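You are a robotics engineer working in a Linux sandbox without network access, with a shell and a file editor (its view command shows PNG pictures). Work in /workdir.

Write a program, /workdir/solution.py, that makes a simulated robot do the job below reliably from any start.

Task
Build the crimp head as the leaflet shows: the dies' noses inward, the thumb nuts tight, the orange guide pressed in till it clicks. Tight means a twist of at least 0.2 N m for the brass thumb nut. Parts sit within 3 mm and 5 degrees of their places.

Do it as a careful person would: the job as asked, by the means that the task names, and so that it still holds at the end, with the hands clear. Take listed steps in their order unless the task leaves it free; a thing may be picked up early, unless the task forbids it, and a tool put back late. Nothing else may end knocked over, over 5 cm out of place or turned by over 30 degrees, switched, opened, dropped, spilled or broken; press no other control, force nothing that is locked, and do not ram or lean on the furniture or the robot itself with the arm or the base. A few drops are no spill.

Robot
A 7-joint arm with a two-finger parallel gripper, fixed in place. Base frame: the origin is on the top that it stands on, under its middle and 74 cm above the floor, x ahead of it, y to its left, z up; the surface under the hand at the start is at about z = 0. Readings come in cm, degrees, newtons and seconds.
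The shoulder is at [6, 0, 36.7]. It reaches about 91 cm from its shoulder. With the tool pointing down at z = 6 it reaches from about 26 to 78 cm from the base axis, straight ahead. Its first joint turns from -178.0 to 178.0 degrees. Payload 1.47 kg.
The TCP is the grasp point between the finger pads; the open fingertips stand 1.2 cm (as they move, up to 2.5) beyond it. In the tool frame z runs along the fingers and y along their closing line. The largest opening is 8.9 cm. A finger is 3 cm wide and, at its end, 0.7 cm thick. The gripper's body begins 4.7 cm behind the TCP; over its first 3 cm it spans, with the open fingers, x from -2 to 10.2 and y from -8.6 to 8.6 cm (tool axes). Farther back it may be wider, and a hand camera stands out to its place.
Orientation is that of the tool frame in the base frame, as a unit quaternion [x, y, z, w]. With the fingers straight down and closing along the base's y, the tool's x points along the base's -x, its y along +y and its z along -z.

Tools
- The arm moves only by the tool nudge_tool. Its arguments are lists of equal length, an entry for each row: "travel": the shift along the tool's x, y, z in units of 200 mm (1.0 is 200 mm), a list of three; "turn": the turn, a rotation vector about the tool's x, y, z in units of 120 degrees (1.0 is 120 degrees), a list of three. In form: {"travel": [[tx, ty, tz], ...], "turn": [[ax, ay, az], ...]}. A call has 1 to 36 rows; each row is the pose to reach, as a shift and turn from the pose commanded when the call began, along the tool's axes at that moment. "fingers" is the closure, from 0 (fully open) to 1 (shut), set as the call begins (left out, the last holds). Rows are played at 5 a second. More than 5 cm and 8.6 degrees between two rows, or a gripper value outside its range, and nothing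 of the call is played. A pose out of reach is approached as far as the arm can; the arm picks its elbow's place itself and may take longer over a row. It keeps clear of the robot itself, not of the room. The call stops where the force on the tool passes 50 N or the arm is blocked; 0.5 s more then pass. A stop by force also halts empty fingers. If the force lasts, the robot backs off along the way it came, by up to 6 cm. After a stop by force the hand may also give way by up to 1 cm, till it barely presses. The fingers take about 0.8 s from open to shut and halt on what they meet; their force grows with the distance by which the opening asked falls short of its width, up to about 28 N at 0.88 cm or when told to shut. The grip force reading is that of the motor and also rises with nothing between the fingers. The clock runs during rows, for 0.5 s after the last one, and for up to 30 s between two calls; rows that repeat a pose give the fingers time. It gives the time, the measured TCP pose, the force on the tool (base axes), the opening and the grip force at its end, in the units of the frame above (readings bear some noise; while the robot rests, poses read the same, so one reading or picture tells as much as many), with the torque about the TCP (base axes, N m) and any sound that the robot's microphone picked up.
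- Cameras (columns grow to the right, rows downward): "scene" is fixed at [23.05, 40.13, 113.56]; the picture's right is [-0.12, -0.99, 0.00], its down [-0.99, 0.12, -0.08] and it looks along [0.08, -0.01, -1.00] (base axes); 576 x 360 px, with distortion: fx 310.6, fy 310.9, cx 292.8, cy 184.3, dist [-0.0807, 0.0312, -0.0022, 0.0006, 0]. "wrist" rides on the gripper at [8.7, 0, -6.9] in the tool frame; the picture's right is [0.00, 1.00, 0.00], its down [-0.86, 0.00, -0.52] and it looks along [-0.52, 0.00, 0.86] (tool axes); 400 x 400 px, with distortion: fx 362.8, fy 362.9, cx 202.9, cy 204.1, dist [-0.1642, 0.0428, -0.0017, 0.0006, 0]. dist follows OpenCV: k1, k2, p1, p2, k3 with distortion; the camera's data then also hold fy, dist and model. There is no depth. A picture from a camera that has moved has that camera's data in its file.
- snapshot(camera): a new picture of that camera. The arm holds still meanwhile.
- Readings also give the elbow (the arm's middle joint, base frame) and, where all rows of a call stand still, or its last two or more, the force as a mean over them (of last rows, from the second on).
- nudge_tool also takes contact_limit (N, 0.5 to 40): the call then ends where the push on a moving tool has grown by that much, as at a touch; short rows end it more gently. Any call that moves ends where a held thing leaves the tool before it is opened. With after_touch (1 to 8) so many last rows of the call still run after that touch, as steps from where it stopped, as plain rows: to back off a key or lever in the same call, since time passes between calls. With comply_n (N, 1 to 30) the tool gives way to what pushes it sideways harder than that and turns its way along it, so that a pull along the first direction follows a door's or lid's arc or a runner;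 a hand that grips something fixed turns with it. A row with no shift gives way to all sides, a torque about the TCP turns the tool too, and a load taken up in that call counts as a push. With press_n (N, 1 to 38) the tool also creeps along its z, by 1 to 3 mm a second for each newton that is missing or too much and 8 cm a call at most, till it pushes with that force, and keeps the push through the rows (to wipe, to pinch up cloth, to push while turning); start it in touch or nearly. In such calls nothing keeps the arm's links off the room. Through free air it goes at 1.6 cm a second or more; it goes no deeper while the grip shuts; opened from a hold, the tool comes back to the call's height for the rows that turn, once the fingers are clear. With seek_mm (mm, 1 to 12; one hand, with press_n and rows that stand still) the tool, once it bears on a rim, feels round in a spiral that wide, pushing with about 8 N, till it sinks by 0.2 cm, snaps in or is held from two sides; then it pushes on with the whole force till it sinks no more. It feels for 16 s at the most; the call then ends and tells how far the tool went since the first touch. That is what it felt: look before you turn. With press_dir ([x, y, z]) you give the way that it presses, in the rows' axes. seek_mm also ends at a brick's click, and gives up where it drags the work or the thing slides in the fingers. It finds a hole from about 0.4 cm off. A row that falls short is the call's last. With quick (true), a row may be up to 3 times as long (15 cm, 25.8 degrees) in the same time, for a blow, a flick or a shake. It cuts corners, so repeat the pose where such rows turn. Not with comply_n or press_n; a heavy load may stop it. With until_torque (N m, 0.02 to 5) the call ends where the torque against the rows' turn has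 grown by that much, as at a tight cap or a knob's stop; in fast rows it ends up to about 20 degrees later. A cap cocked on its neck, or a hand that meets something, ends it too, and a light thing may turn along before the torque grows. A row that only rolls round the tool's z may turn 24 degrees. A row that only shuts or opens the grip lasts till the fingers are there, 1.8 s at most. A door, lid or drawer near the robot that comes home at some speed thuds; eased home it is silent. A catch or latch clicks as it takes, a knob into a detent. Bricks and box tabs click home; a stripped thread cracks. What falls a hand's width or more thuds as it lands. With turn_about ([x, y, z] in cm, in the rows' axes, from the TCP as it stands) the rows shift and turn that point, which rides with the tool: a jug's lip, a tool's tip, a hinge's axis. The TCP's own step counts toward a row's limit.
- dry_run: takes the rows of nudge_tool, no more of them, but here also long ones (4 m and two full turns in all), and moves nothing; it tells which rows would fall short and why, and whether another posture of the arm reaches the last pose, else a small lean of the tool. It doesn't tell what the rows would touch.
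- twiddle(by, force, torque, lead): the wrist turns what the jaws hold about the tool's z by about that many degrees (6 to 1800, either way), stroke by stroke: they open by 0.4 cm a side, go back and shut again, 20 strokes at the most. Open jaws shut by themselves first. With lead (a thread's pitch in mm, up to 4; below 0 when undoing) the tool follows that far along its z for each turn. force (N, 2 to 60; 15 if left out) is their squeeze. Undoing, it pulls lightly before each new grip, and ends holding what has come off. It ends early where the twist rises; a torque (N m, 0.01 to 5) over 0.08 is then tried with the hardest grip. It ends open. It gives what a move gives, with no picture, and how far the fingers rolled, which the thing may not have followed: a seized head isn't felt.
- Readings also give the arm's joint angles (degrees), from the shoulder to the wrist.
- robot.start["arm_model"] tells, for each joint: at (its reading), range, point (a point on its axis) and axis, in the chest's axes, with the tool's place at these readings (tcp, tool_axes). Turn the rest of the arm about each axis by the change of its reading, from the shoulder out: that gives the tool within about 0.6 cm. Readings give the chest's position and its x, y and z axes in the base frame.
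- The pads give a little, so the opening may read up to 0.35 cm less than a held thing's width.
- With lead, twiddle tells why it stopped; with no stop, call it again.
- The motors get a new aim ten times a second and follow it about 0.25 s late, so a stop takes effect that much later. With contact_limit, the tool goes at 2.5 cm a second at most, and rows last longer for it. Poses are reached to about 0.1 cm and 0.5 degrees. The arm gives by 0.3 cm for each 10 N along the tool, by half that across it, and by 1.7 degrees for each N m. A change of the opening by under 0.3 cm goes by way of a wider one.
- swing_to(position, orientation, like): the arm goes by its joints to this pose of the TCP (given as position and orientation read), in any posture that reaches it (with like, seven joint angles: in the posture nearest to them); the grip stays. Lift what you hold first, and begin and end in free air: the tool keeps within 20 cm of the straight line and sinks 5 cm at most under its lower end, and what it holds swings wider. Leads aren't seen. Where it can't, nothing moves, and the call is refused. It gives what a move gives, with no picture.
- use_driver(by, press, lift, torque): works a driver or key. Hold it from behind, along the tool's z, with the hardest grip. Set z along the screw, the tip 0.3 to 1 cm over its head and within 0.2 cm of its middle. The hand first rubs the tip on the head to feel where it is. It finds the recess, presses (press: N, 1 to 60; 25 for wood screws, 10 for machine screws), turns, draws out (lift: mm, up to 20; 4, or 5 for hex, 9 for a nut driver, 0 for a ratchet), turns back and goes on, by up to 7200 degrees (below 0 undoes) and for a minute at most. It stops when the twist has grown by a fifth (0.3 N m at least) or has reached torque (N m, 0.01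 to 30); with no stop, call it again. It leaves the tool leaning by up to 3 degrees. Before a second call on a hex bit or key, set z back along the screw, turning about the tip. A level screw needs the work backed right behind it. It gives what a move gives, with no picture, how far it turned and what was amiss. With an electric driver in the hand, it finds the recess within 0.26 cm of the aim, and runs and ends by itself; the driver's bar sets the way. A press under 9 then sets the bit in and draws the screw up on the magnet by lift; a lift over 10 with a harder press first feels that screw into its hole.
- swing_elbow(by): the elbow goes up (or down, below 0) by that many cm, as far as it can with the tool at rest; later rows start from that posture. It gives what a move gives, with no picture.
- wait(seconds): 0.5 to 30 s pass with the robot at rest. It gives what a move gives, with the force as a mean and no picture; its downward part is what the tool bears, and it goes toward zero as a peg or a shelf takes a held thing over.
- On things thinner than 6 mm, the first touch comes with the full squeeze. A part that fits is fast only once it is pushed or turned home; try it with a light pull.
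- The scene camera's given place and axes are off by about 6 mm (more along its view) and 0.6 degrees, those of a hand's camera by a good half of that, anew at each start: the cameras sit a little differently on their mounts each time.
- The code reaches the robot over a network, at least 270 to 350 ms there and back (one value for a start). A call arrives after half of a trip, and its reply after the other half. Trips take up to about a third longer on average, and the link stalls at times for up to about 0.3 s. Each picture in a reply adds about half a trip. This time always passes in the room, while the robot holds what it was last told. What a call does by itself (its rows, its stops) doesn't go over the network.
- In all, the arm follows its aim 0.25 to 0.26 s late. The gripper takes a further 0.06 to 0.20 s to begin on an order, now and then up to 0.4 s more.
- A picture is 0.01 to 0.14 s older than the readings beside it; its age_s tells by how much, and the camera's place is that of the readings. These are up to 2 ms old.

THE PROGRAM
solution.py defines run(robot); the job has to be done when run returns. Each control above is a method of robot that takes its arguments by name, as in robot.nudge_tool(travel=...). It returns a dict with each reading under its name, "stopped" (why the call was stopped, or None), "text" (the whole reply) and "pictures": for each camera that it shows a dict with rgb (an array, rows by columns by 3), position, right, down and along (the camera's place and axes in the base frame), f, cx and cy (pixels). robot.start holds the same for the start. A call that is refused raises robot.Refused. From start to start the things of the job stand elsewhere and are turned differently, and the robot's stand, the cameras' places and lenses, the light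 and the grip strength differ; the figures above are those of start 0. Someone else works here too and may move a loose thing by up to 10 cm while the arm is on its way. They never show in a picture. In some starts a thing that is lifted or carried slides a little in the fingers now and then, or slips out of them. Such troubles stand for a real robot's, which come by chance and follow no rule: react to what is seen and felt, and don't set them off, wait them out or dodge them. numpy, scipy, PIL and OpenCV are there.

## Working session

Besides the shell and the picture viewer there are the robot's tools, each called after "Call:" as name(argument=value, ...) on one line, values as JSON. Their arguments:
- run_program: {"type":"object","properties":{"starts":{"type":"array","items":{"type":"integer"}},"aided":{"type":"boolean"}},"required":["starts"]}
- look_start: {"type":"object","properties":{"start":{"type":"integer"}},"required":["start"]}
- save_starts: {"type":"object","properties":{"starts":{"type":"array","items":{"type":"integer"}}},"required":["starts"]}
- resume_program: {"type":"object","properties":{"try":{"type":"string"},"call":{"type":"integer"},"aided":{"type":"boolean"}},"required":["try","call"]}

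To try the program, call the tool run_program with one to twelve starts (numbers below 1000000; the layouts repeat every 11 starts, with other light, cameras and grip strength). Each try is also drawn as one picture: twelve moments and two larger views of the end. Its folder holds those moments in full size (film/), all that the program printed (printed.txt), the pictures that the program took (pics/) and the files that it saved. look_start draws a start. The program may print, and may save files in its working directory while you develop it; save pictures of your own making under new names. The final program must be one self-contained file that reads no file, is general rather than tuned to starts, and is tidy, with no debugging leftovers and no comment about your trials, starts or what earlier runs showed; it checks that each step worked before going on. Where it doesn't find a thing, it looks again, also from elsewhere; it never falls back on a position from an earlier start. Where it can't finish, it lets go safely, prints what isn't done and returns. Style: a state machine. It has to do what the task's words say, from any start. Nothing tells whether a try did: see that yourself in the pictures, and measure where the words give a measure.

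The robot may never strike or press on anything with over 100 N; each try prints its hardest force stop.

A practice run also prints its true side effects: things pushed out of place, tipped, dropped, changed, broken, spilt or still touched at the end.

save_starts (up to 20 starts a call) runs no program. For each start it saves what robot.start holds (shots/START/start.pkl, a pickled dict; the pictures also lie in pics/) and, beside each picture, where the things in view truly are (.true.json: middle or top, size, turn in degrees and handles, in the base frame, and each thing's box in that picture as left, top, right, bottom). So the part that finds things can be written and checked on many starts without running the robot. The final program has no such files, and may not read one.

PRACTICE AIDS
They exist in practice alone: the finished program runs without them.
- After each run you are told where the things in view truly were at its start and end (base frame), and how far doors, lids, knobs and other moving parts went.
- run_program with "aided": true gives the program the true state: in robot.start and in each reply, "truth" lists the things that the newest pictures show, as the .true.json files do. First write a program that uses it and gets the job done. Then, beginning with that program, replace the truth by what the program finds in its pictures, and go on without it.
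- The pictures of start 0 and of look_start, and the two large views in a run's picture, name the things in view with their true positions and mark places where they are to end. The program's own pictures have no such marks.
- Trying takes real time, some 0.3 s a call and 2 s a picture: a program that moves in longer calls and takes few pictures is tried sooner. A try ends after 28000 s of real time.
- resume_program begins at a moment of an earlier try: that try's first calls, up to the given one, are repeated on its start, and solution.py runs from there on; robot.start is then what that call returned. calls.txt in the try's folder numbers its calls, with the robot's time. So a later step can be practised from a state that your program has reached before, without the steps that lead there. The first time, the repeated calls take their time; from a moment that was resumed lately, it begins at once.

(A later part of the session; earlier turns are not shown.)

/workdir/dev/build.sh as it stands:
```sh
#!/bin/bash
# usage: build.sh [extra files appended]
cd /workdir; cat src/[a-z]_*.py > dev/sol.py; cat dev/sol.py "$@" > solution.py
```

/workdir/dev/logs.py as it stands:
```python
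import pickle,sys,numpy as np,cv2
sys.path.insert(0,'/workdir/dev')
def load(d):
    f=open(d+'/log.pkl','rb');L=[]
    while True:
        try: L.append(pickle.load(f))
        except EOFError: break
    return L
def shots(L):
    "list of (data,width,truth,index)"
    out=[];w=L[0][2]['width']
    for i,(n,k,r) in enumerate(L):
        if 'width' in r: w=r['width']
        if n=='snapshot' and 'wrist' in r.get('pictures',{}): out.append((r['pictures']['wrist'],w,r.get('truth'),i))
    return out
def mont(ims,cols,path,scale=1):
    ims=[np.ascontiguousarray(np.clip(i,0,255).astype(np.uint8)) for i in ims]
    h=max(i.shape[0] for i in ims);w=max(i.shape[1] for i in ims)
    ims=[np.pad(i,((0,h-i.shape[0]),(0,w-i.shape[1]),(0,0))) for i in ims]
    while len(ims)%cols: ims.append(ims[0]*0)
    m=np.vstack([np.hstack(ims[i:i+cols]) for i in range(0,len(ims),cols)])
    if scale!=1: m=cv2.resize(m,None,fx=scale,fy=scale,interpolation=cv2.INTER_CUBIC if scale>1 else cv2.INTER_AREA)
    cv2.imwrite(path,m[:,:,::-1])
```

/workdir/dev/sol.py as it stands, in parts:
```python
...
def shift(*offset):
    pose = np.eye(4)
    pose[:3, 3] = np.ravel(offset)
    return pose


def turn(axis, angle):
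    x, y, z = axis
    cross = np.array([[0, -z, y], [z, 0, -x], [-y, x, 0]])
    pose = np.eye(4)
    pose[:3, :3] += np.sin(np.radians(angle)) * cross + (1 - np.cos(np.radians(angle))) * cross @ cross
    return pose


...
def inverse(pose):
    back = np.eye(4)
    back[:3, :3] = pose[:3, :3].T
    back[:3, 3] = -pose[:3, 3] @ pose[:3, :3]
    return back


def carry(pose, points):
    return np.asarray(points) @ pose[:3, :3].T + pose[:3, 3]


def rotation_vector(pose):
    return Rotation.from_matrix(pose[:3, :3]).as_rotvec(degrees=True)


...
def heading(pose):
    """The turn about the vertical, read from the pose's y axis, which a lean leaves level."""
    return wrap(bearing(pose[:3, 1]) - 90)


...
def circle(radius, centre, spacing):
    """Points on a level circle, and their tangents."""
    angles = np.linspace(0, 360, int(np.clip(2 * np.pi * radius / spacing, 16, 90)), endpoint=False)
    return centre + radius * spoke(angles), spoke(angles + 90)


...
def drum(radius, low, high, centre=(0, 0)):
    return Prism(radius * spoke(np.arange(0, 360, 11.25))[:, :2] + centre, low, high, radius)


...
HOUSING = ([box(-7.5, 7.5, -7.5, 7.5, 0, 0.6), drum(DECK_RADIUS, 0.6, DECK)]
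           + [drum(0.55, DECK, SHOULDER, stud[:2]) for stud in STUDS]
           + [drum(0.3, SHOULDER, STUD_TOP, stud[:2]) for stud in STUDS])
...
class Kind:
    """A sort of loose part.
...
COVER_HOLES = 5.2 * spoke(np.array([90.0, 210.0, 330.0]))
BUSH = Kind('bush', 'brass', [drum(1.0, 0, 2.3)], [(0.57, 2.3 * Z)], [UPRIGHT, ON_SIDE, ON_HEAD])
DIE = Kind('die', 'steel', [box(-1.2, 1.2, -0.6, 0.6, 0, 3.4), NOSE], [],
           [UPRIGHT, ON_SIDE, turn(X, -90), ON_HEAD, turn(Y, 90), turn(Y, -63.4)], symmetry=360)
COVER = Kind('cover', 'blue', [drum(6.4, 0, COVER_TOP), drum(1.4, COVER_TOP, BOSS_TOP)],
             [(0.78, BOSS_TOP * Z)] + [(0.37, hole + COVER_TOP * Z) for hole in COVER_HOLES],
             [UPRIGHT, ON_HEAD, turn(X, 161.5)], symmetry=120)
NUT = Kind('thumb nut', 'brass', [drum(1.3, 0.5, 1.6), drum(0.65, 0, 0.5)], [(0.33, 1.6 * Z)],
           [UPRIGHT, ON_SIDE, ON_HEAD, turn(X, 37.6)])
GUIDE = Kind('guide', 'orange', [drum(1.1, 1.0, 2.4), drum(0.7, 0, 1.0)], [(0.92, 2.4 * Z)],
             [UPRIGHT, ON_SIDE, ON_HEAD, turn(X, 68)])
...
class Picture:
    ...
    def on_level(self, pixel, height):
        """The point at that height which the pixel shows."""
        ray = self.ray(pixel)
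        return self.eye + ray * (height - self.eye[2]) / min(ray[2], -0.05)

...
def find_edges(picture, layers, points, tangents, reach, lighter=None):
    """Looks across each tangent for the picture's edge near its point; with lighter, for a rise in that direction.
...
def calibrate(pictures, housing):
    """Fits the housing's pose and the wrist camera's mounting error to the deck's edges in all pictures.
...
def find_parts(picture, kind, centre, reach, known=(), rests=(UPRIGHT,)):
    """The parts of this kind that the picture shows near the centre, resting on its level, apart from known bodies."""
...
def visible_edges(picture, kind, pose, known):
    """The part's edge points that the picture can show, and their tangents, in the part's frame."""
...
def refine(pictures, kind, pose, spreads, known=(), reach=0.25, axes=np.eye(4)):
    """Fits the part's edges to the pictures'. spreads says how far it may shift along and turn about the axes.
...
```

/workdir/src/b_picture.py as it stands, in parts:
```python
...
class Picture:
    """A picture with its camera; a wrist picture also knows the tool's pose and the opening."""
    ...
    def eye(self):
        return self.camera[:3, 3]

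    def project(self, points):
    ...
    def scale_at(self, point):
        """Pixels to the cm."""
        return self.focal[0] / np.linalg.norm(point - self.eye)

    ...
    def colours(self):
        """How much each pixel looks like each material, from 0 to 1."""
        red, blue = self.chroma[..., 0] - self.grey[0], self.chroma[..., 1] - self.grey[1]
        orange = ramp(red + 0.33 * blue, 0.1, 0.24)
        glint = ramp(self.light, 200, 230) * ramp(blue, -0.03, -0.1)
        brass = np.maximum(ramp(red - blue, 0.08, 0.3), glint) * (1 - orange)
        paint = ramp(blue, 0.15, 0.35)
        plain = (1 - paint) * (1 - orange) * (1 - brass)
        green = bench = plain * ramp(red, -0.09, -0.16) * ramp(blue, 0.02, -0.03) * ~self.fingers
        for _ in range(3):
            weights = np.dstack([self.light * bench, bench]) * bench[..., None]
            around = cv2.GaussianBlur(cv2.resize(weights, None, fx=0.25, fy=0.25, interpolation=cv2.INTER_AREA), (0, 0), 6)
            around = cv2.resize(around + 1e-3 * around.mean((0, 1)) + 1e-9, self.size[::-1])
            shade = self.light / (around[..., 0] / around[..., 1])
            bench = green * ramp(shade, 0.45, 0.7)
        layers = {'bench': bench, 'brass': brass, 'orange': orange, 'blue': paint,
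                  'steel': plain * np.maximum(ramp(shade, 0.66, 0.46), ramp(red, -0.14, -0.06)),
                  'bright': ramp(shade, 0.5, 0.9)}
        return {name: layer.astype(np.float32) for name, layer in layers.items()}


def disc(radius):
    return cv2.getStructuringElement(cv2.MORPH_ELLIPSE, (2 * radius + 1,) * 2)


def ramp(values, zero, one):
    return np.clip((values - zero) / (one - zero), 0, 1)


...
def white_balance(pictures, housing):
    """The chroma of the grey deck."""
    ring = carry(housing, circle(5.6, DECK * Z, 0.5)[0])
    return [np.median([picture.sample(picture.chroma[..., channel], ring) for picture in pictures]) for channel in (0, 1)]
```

View /workdir/view/a.png

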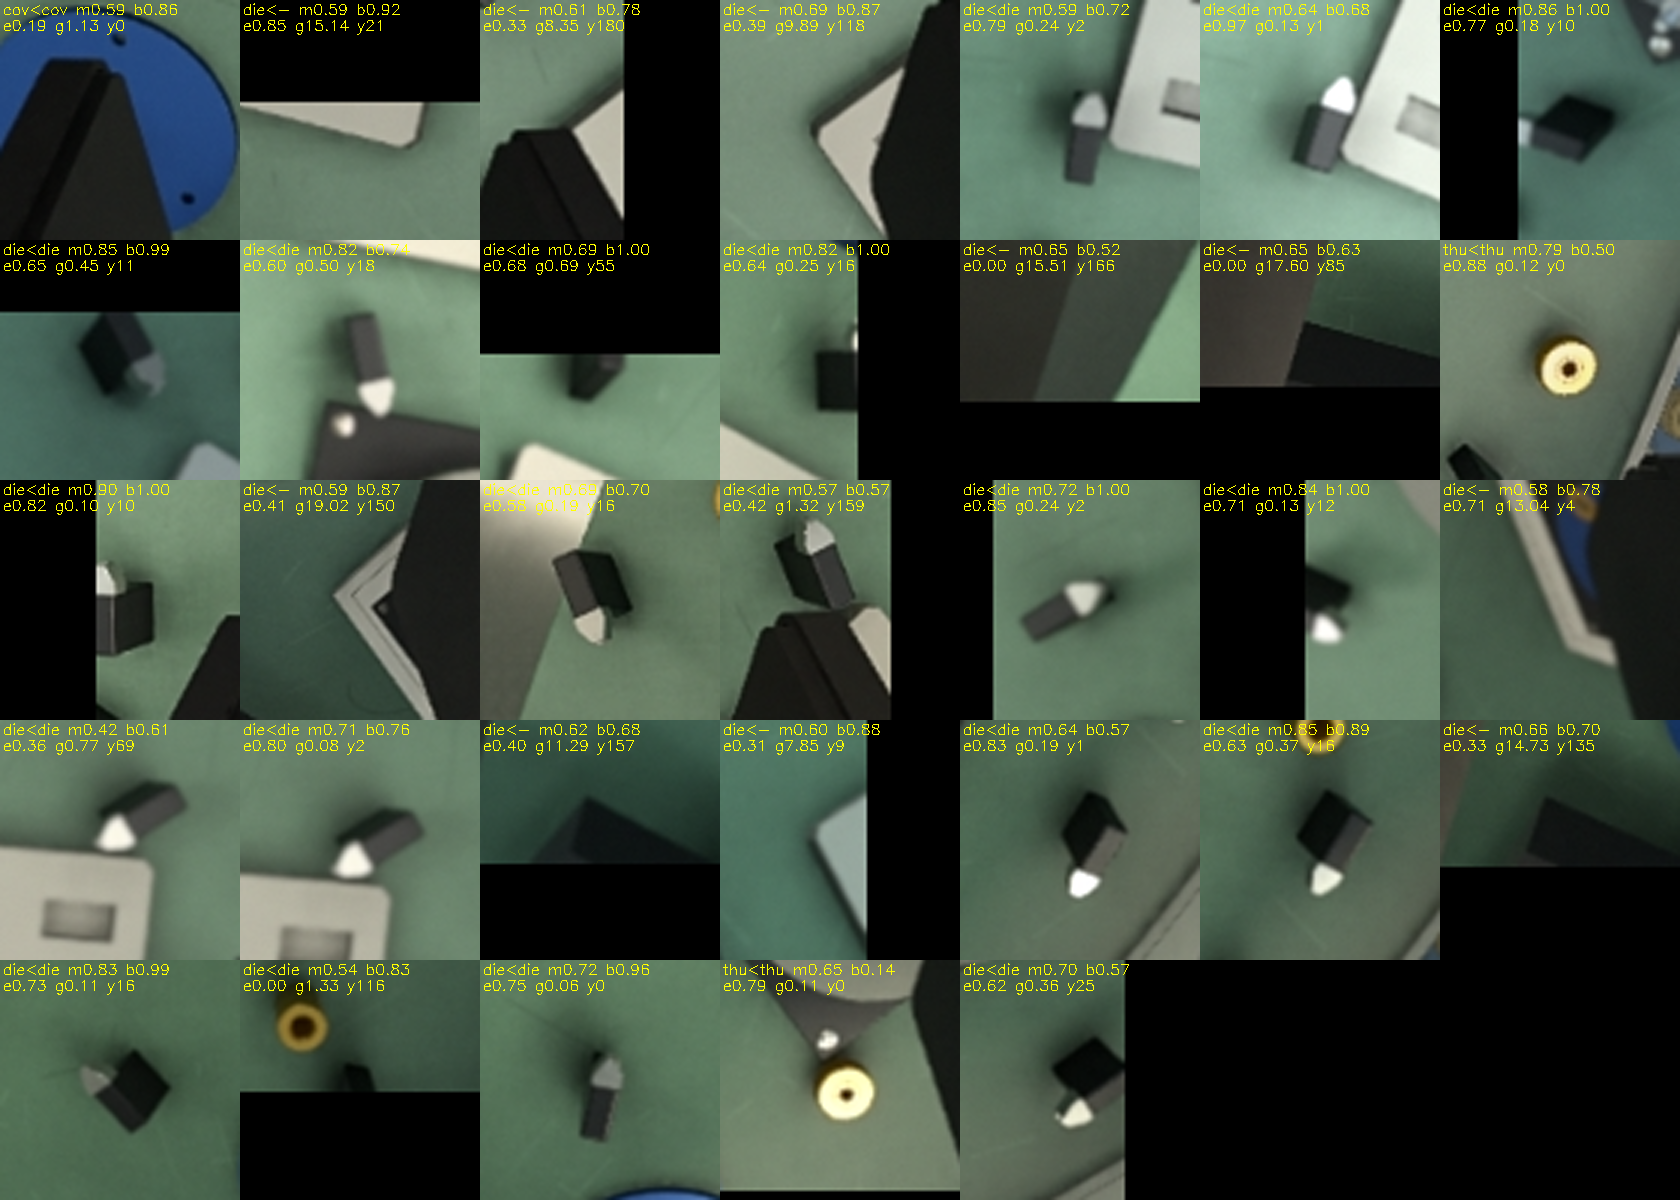

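```bash
cd /workdir; python3 - <<'EOF'
s=open('src/b_picture.py').read()
a=s.index("        green = bench = plain");b=s.index("        return {name: layer.astype")
s=s[:a]+'''        green = weights = plain * ramp(red, -0.05, -0.16) * ramp(blue, 0.03, -0.03) * ~self.fingers
        for _ in range(3):
            shade = self.light / local_mean(self.light, weights ** 2)
            weights = green * ramp(shade, 0.45, 0.7)
        pallor = red / np.minimum(local_mean(red, weights ** 2), -0.08)
        layers = {'bench': weights * ramp(red, -0.09, -0.16), 'brass': brass, 'orange': orange, 'blue': paint,
                  'steel': plain * np.maximum(ramp(shade, 0.66, 0.46), ramp(pallor, 0.62, 0.3)),
                  'bright': ramp(shade, 0.5, 0.9)}
'''+s[b:]
s=s.replace('''def disc(radius):''','''def local_mean(layer, weights):
    small = cv2.resize(np.dstack([layer * weights, weights]), None, fx=0.25, fy=0.25, interpolation=cv2.INTER_AREA)
    small = cv2.GaussianBlur(small, (0, 0), 6) + 1e-3 * small.mean((0, 1)) + 1e-9
    return cv2.resize(small[..., 0] / small[..., 1], layer.shape[::-1])


def disc(radius):''')
open('src/b_picture.py','w').write(s)
EOF
cat >> dev/logs.py <<'EOF'
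def overlay(p,kind,pose,known=(),half=None,size=320):
    from sol import visible_edges,carry
    c=p.project(carry(pose,kind.middle));half=half or int(1.25*kind.radius*p.scale_at(pose[:3,3]))+6
    z=size/(2*half);M=np.c_[z*np.eye(2),size/2-z*c]
    im=cv2.warpAffine(np.uint8(255*(p.rgb/255)**.7),M,(size,size),flags=cv2.INTER_CUBIC)
    pts,_=visible_edges(p,kind,pose,known)
    for q in (p.project(carry(pose,pts))-c)*z+size/2: cv2.circle(im,tuple(np.int32(q*16)),16,(255,0,255),-1,cv2.LINE_AA,4)
    return im
def label(im,*t):
    im=np.ascontiguousarray(np.uint8(np.clip(im,0,255)))
    for i,s in enumerate(t): cv2.putText(im,str(s),(3,14+16*i),0,.5,(255,255,0),1,cv2.LINE_AA)
    return im
EOF
cat > dev/t_hand.py <<'EOF'
import sys,time;sys.path.insert(0,'dev')
from logs import *
from sol import *
np.set_printoptions(precision=2,suppress=True)
L=load('runs/009_start22');h,e,b=pickle.load(open('runs/009_start22/cal.pkl','rb'))
S={i:Picture(d,w,e) for d,w,t,i in shots(L)}
g=white_balance([S[i] for i in (5,7,9,11)],h)
for p in S.values():p.grey=g
ims=[]
for k,ids in [(BUSH,(15,22,24,30))]+[(DIE,(i,i+7,i+9,i+15)) for i in range(41,172,26)]+[(COVER,(202,209,211,217)),(NUT,(228,235,237,243)),(NUT,(258,265,267,273)),(NUT,(288,295,297,302)),(GUIDE,(317,324,326,332))]:
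    p=S[ids[0]];c=np.r_[S[ids[1]].tool[:2,3],h[2,3]]
    F=find_parts(p,k,c,5,[(HOUSING,h)])
    q=max(F,key=lambda q:q.match)
    if k is COVER:
        q.pose=max((refine([p],k,q.pose@turn(Z,a),[.3,.3,0,0,0,5]) for a in range(0,120,4)),key=lambda r:r[1])[0]
    pose,sh=refine([p],k,q.pose,[.5,.5,0,0,0,10*bool(k.symmetry)],reach=.3)
    t=S[ids[1]].tool;o=inverse(t)@pose
    line='%5s m%.2f e%.2f %s'%(k.name[-5:],q.match,sh,o[:3,3]);ims.append(label(overlay(p,k,pose),ids[0]))
    p=S[ids[1]];pose,sh=refine([p],k,pose,[.3,.3,0,0,0,5*bool(k.symmetry)],reach=.2);o=inverse(p.tool)@pose
    line+=' | e%.2f %s %.1f'%(sh,o[:3,3],heading(pose)-heading(p.tool));ims.append(label(overlay(p,k,pose),ids[1]))
    for i in ids[2:]:
        p=S[i];pose,sh=refine([p],k,p.tool@o,[.3,.1,.3,0,5,0],reach=.2,axes=p.tool);d=inverse(p.tool)@pose
        line+=' | e%.2f %s %.1f'%(sh,d[:3,3]-o[:3,3],rotation_vector(d@inverse(o))[1])
    ims.append(label(overlay(p,k,pose),i))
    print(line)
mont(ims,6,'view/a.png',.9)
EOF
dev/build.sh; python3 dev/t_hand.py
```

```text
 bush m0.97 e0.94 [0.02 0.06 3.9 ] | e0.89 [0.02 0.01 3.9 ] 94.0 | e0.97 [-0.13 -0.01  0.11] -0.9 | e0.95 [-0.1 -0.   0.1] -0.4
  die m0.83 e0.92 [0.52 0.05 4.61] | e0.83 [0.51 0.02 4.61] -0.5 | e0.91 [-0.02 -0.    0.02] -0.1 | e0.76 [-0.03 -0.    0.02] 0.1
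  die m0.84 e0.90 [ 0.44 -0.09  4.6 ] | e0.83 [0.43 0.   4.6 ] -0.7 | e0.86 [-0.03  0.    0.03] -0.1 | e0.85 [-0.03  0.    0.02] -0.2
  die m0.83 e0.80 [-0.41 -0.19  4.67] | e0.85 [-0.46 -0.02  4.67] -178.5 | e0.74 [ 0.04  0.   -0.09] -1.6 | e0.83 [ 0.01  0.   -0.02] 0.3
  die m0.84 e0.95 [-0.27  0.1   4.66] | e0.92 [-0.32  0.05  4.66] 178.9 | e0.96 [ 0.   -0.01  0.03] 1.4 | e0.77 [-0.03  0.    0.03] -0.4
  die m0.77 e0.91 [ 0.47 -0.02  4.61] | e0.83 [0.45 0.01 4.61] -0.4 | e0.84 [-0.02  0.    0.04] 0.2 | e0.74 [-0.04 -0.01  0.04] -0.0
  die m0.80 e0.77 [-0.23  0.05  4.7 ] | e0.85 [-0.29  0.05  4.7 ] 179.0 | e0.81 [-0.01 -0.   -0.02] -0.6 | e0.84 [ 0.02  0.   -0.02] 1.2
cover m0.97 e0.78 [0.09 0.13 3.23] | e0.64 [0.05 0.03 3.23] 151.2 | e0.81 [ 0.05 -0.02 -0.09] -0.3 | e0.80 [ 0.06 -0.02 -0.1 ] -0.2
b nut m0.94 e0.77 [ 0.08 -0.09  2.92] | e0.47 [-0.01  0.01  2.92] 161.1 | e0.76 [-0.17 -0.    0.28] 3.6 | e0.72 [-0.16 -0.    0.25] 3.0
b nut m0.98 e0.73 [0.15 0.08 2.85] | e0.61 [-0.01  0.02  2.85] 125.2 | e0.82 [-0.15 -0.    0.33] 3.0 | e0.87 [-0.17 -0.01  0.35] 3.0
b nut m0.98 e0.66 [-0.07  0.01  2.97] | e0.64 [-0.09  0.01  2.97] 107.6 | e0.73 [-0.15 -0.01  0.32] 2.6 | e0.78 [-0.14 -0.01  0.32] 2.8
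guide m0.99 e0.90 [0.21 0.04 3.7 ] | e0.73 [ 0.14 -0.    3.7 ] 113.1 | e0.85 [-0.08  0.01  0.14] 1.7 | e0.96 [-0.13  0.01  0.17] 1.5
```

View /workdir/view/a.png

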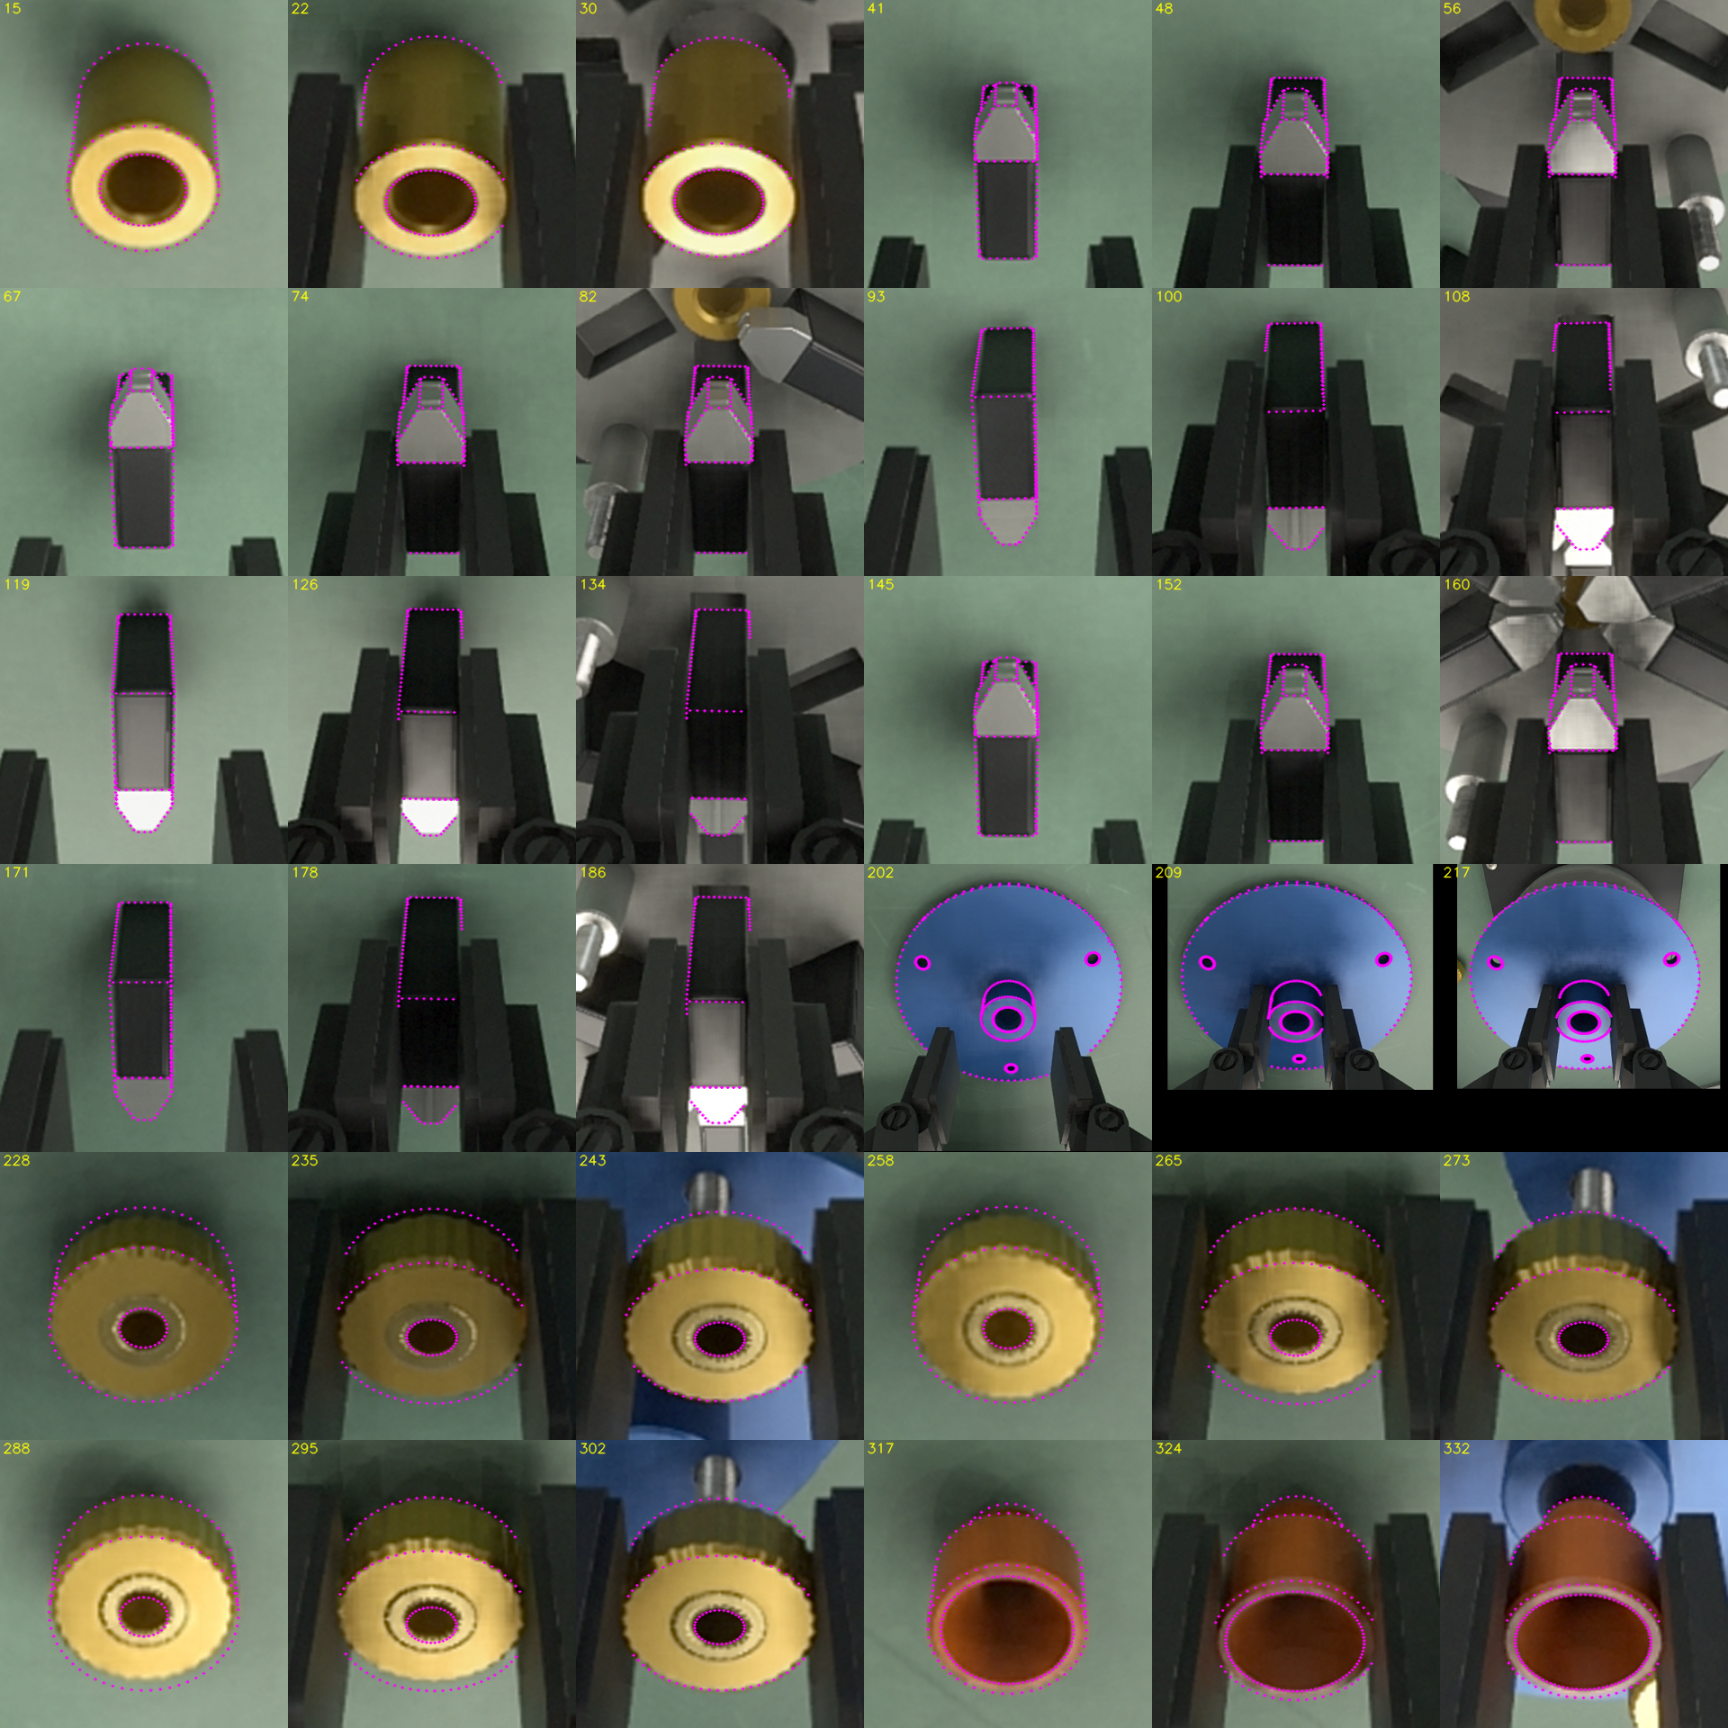

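```bash
cd /workdir; cat > dev/t_dim.py <<'EOF'
import sys,time;sys.path.insert(0,'dev')
from logs import *
from sol import *
np.set_printoptions(precision=2,suppress=True)
L=load('runs/009_start22');h,e,b=pickle.load(open('runs/009_start22/cal.pkl','rb'))
S={i:Picture(d,w,e) for d,w,t,i in shots(L)}
g=white_balance([S[i] for i in (5,7,9,11)],h)
for p in S.values():p.grey=g
def P4(n):
    d=pickle.load(open('runs/004_start0/%s.pkl'%n,'rb'))
    return Picture(d['pictures']['wrist'] if 'pictures' in d else d,8.88)
H=[P4('h%d'%i) for i in range(0,16,2)]
h4,e4,sh=calibrate(H,shift(35,25,0));print(h4[:3,3],sh);g4=white_balance(H,h4)
def group(n):
    out=[P4(n+str(i)) for i in range(3)]
    for p in out: p.camera=p.given@e4;p.grey=g4
    return out
def rings(kind,sets):
    "radial profile of edge strength on level circles: prints best radii per height"
    data=[]
    for pics,z in sets:
        p=pics[0];q=max(find_parts(p,kind,p.on_level(p.centre,z),6),key=lambda q:q.match).pose
        data.append([pics,q])
    return data
def tune(make,x,steps,data):
    def score(x,keep=False):
        k=make(*x);tot=[]
        for d in data:
            pose,sh=refine(d[0],k,d[1],[.3,.3,0,0,0,3*bool(k.symmetry)],reach=.15)
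            if keep:d[1]=pose
            for p in d[0]:
                pts,tan=visible_edges(p,k,pose,[]);w=carry(pose,pts)
                px,n,s=find_edges(p,p.logs,w,tan@pose[:3,:3].T,2.5)
                tot.append(np.mean(np.exp(-(((p.project(w)-px)*n).sum(1)/.8)**2)*(s>.1)))
        return np.mean(tot)
    x=np.array(x,float);best=score(x,True);print(x,round(best,3))
    for f in (2,1,1,.5):
        for i in range(len(x)):
            for s in (-1,1):
                while steps[i]:
                    y=x.copy();y[i]+=s*f*steps[i];v=score(y)
                    if v>best+1e-3:x,best=y,v
                    else:break
        best=score(x,True)
    print(x,round(best,3));return make(*x)
z=h[2,3];z4=h4[2,3]
d=rings(NUT,[(group('nut'),z4),([S[228]],z),([S[258]],z),([S[288]],z)])
d+=[[[S[j]],d[i+1][1]] for i,j in enumerate((235,265,295))]
k=tune(lambda r,lo,hi,hr,hz,rr:Kind('n','brass',[drum(r,lo,hi)],[(hr,hz*Z),(rr,1.6*Z)],[]),[1.26,.6,1.56,.33,1.57,.63],[.02]*6,d)
ims=[overlay(p,k,q) for ps,q in d for p in ps]
d=rings(BUSH,[(group('bush'),z4),([S[15]],z)]);d+=[[[S[22]],d[1][1]]]
k=tune(lambda r,lo,hi,hr:Kind('n','brass',[drum(r,lo,hi)],[(hr,hi*Z)],[]),[1,0,2.3,.57],[.02]*4,d)
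d=rings(GUIDE,[(group('guide'),z4),([S[317]],z)]);d+=[[[S[324]],d[1][1]]]
k=tune(lambda r,lo,hi,hr,sr:Kind('n','orange',[drum(r,lo,hi),drum(sr,0,lo)],[(hr,hi*Z)],[]),[1.1,1,2.4,.92,.7],[.02]*5,d)
ims+=[overlay(p,k,q) for ps,q in d for p in ps]
d=rings(COVER,[(group('cover'),z4),([S[202]],z)])
for x in d: x[1]=max((refine(x[0][:1],COVER,x[1]@turn(Z,a),[.3,.3,0,0,0,5]) for a in range(0,120,4)),key=lambda r:r[1])[0]
d+=[[[S[209]],d[1][1]]]
k=tune(lambda R,t,r,top,hr,sr,pr:Kind('n','blue',[drum(R,0,t),drum(r,t,top)],[(hr,top*Z)]+[(sr,c*pr/5.2+t*Z) for c in COVER_HOLES],[],120),[6.4,.5,1.4,2.17,.78,.37,5.2],[.02]*7,d)
mont(ims,5,'view/a.png')
EOF
time python3 dev/t_dim.py
```

```text
[35.1  24.93  0.03] 0.9598958333333333
[1.26 0.6  1.56 0.33 1.57 0.63] 0.48
[1.2  0.49 1.56 0.34 1.58 0.55] 0.699
[1.   0.   2.3  0.57] 0.535
[0.98 0.   2.25 0.59] 0.744
[1.1  1.   2.4  0.92 0.7 ] 0.553
[1.1  0.93 2.36 0.9  0.68] 0.766
[6.4  0.5  1.4  2.17 0.78 0.37 5.2 ] 0.531
[6.44 0.5  1.33 2.15 0.79 0.35 5.25] 0.686
real	1m14.105s
user	1m13.563s
sys	0m0.701s
```

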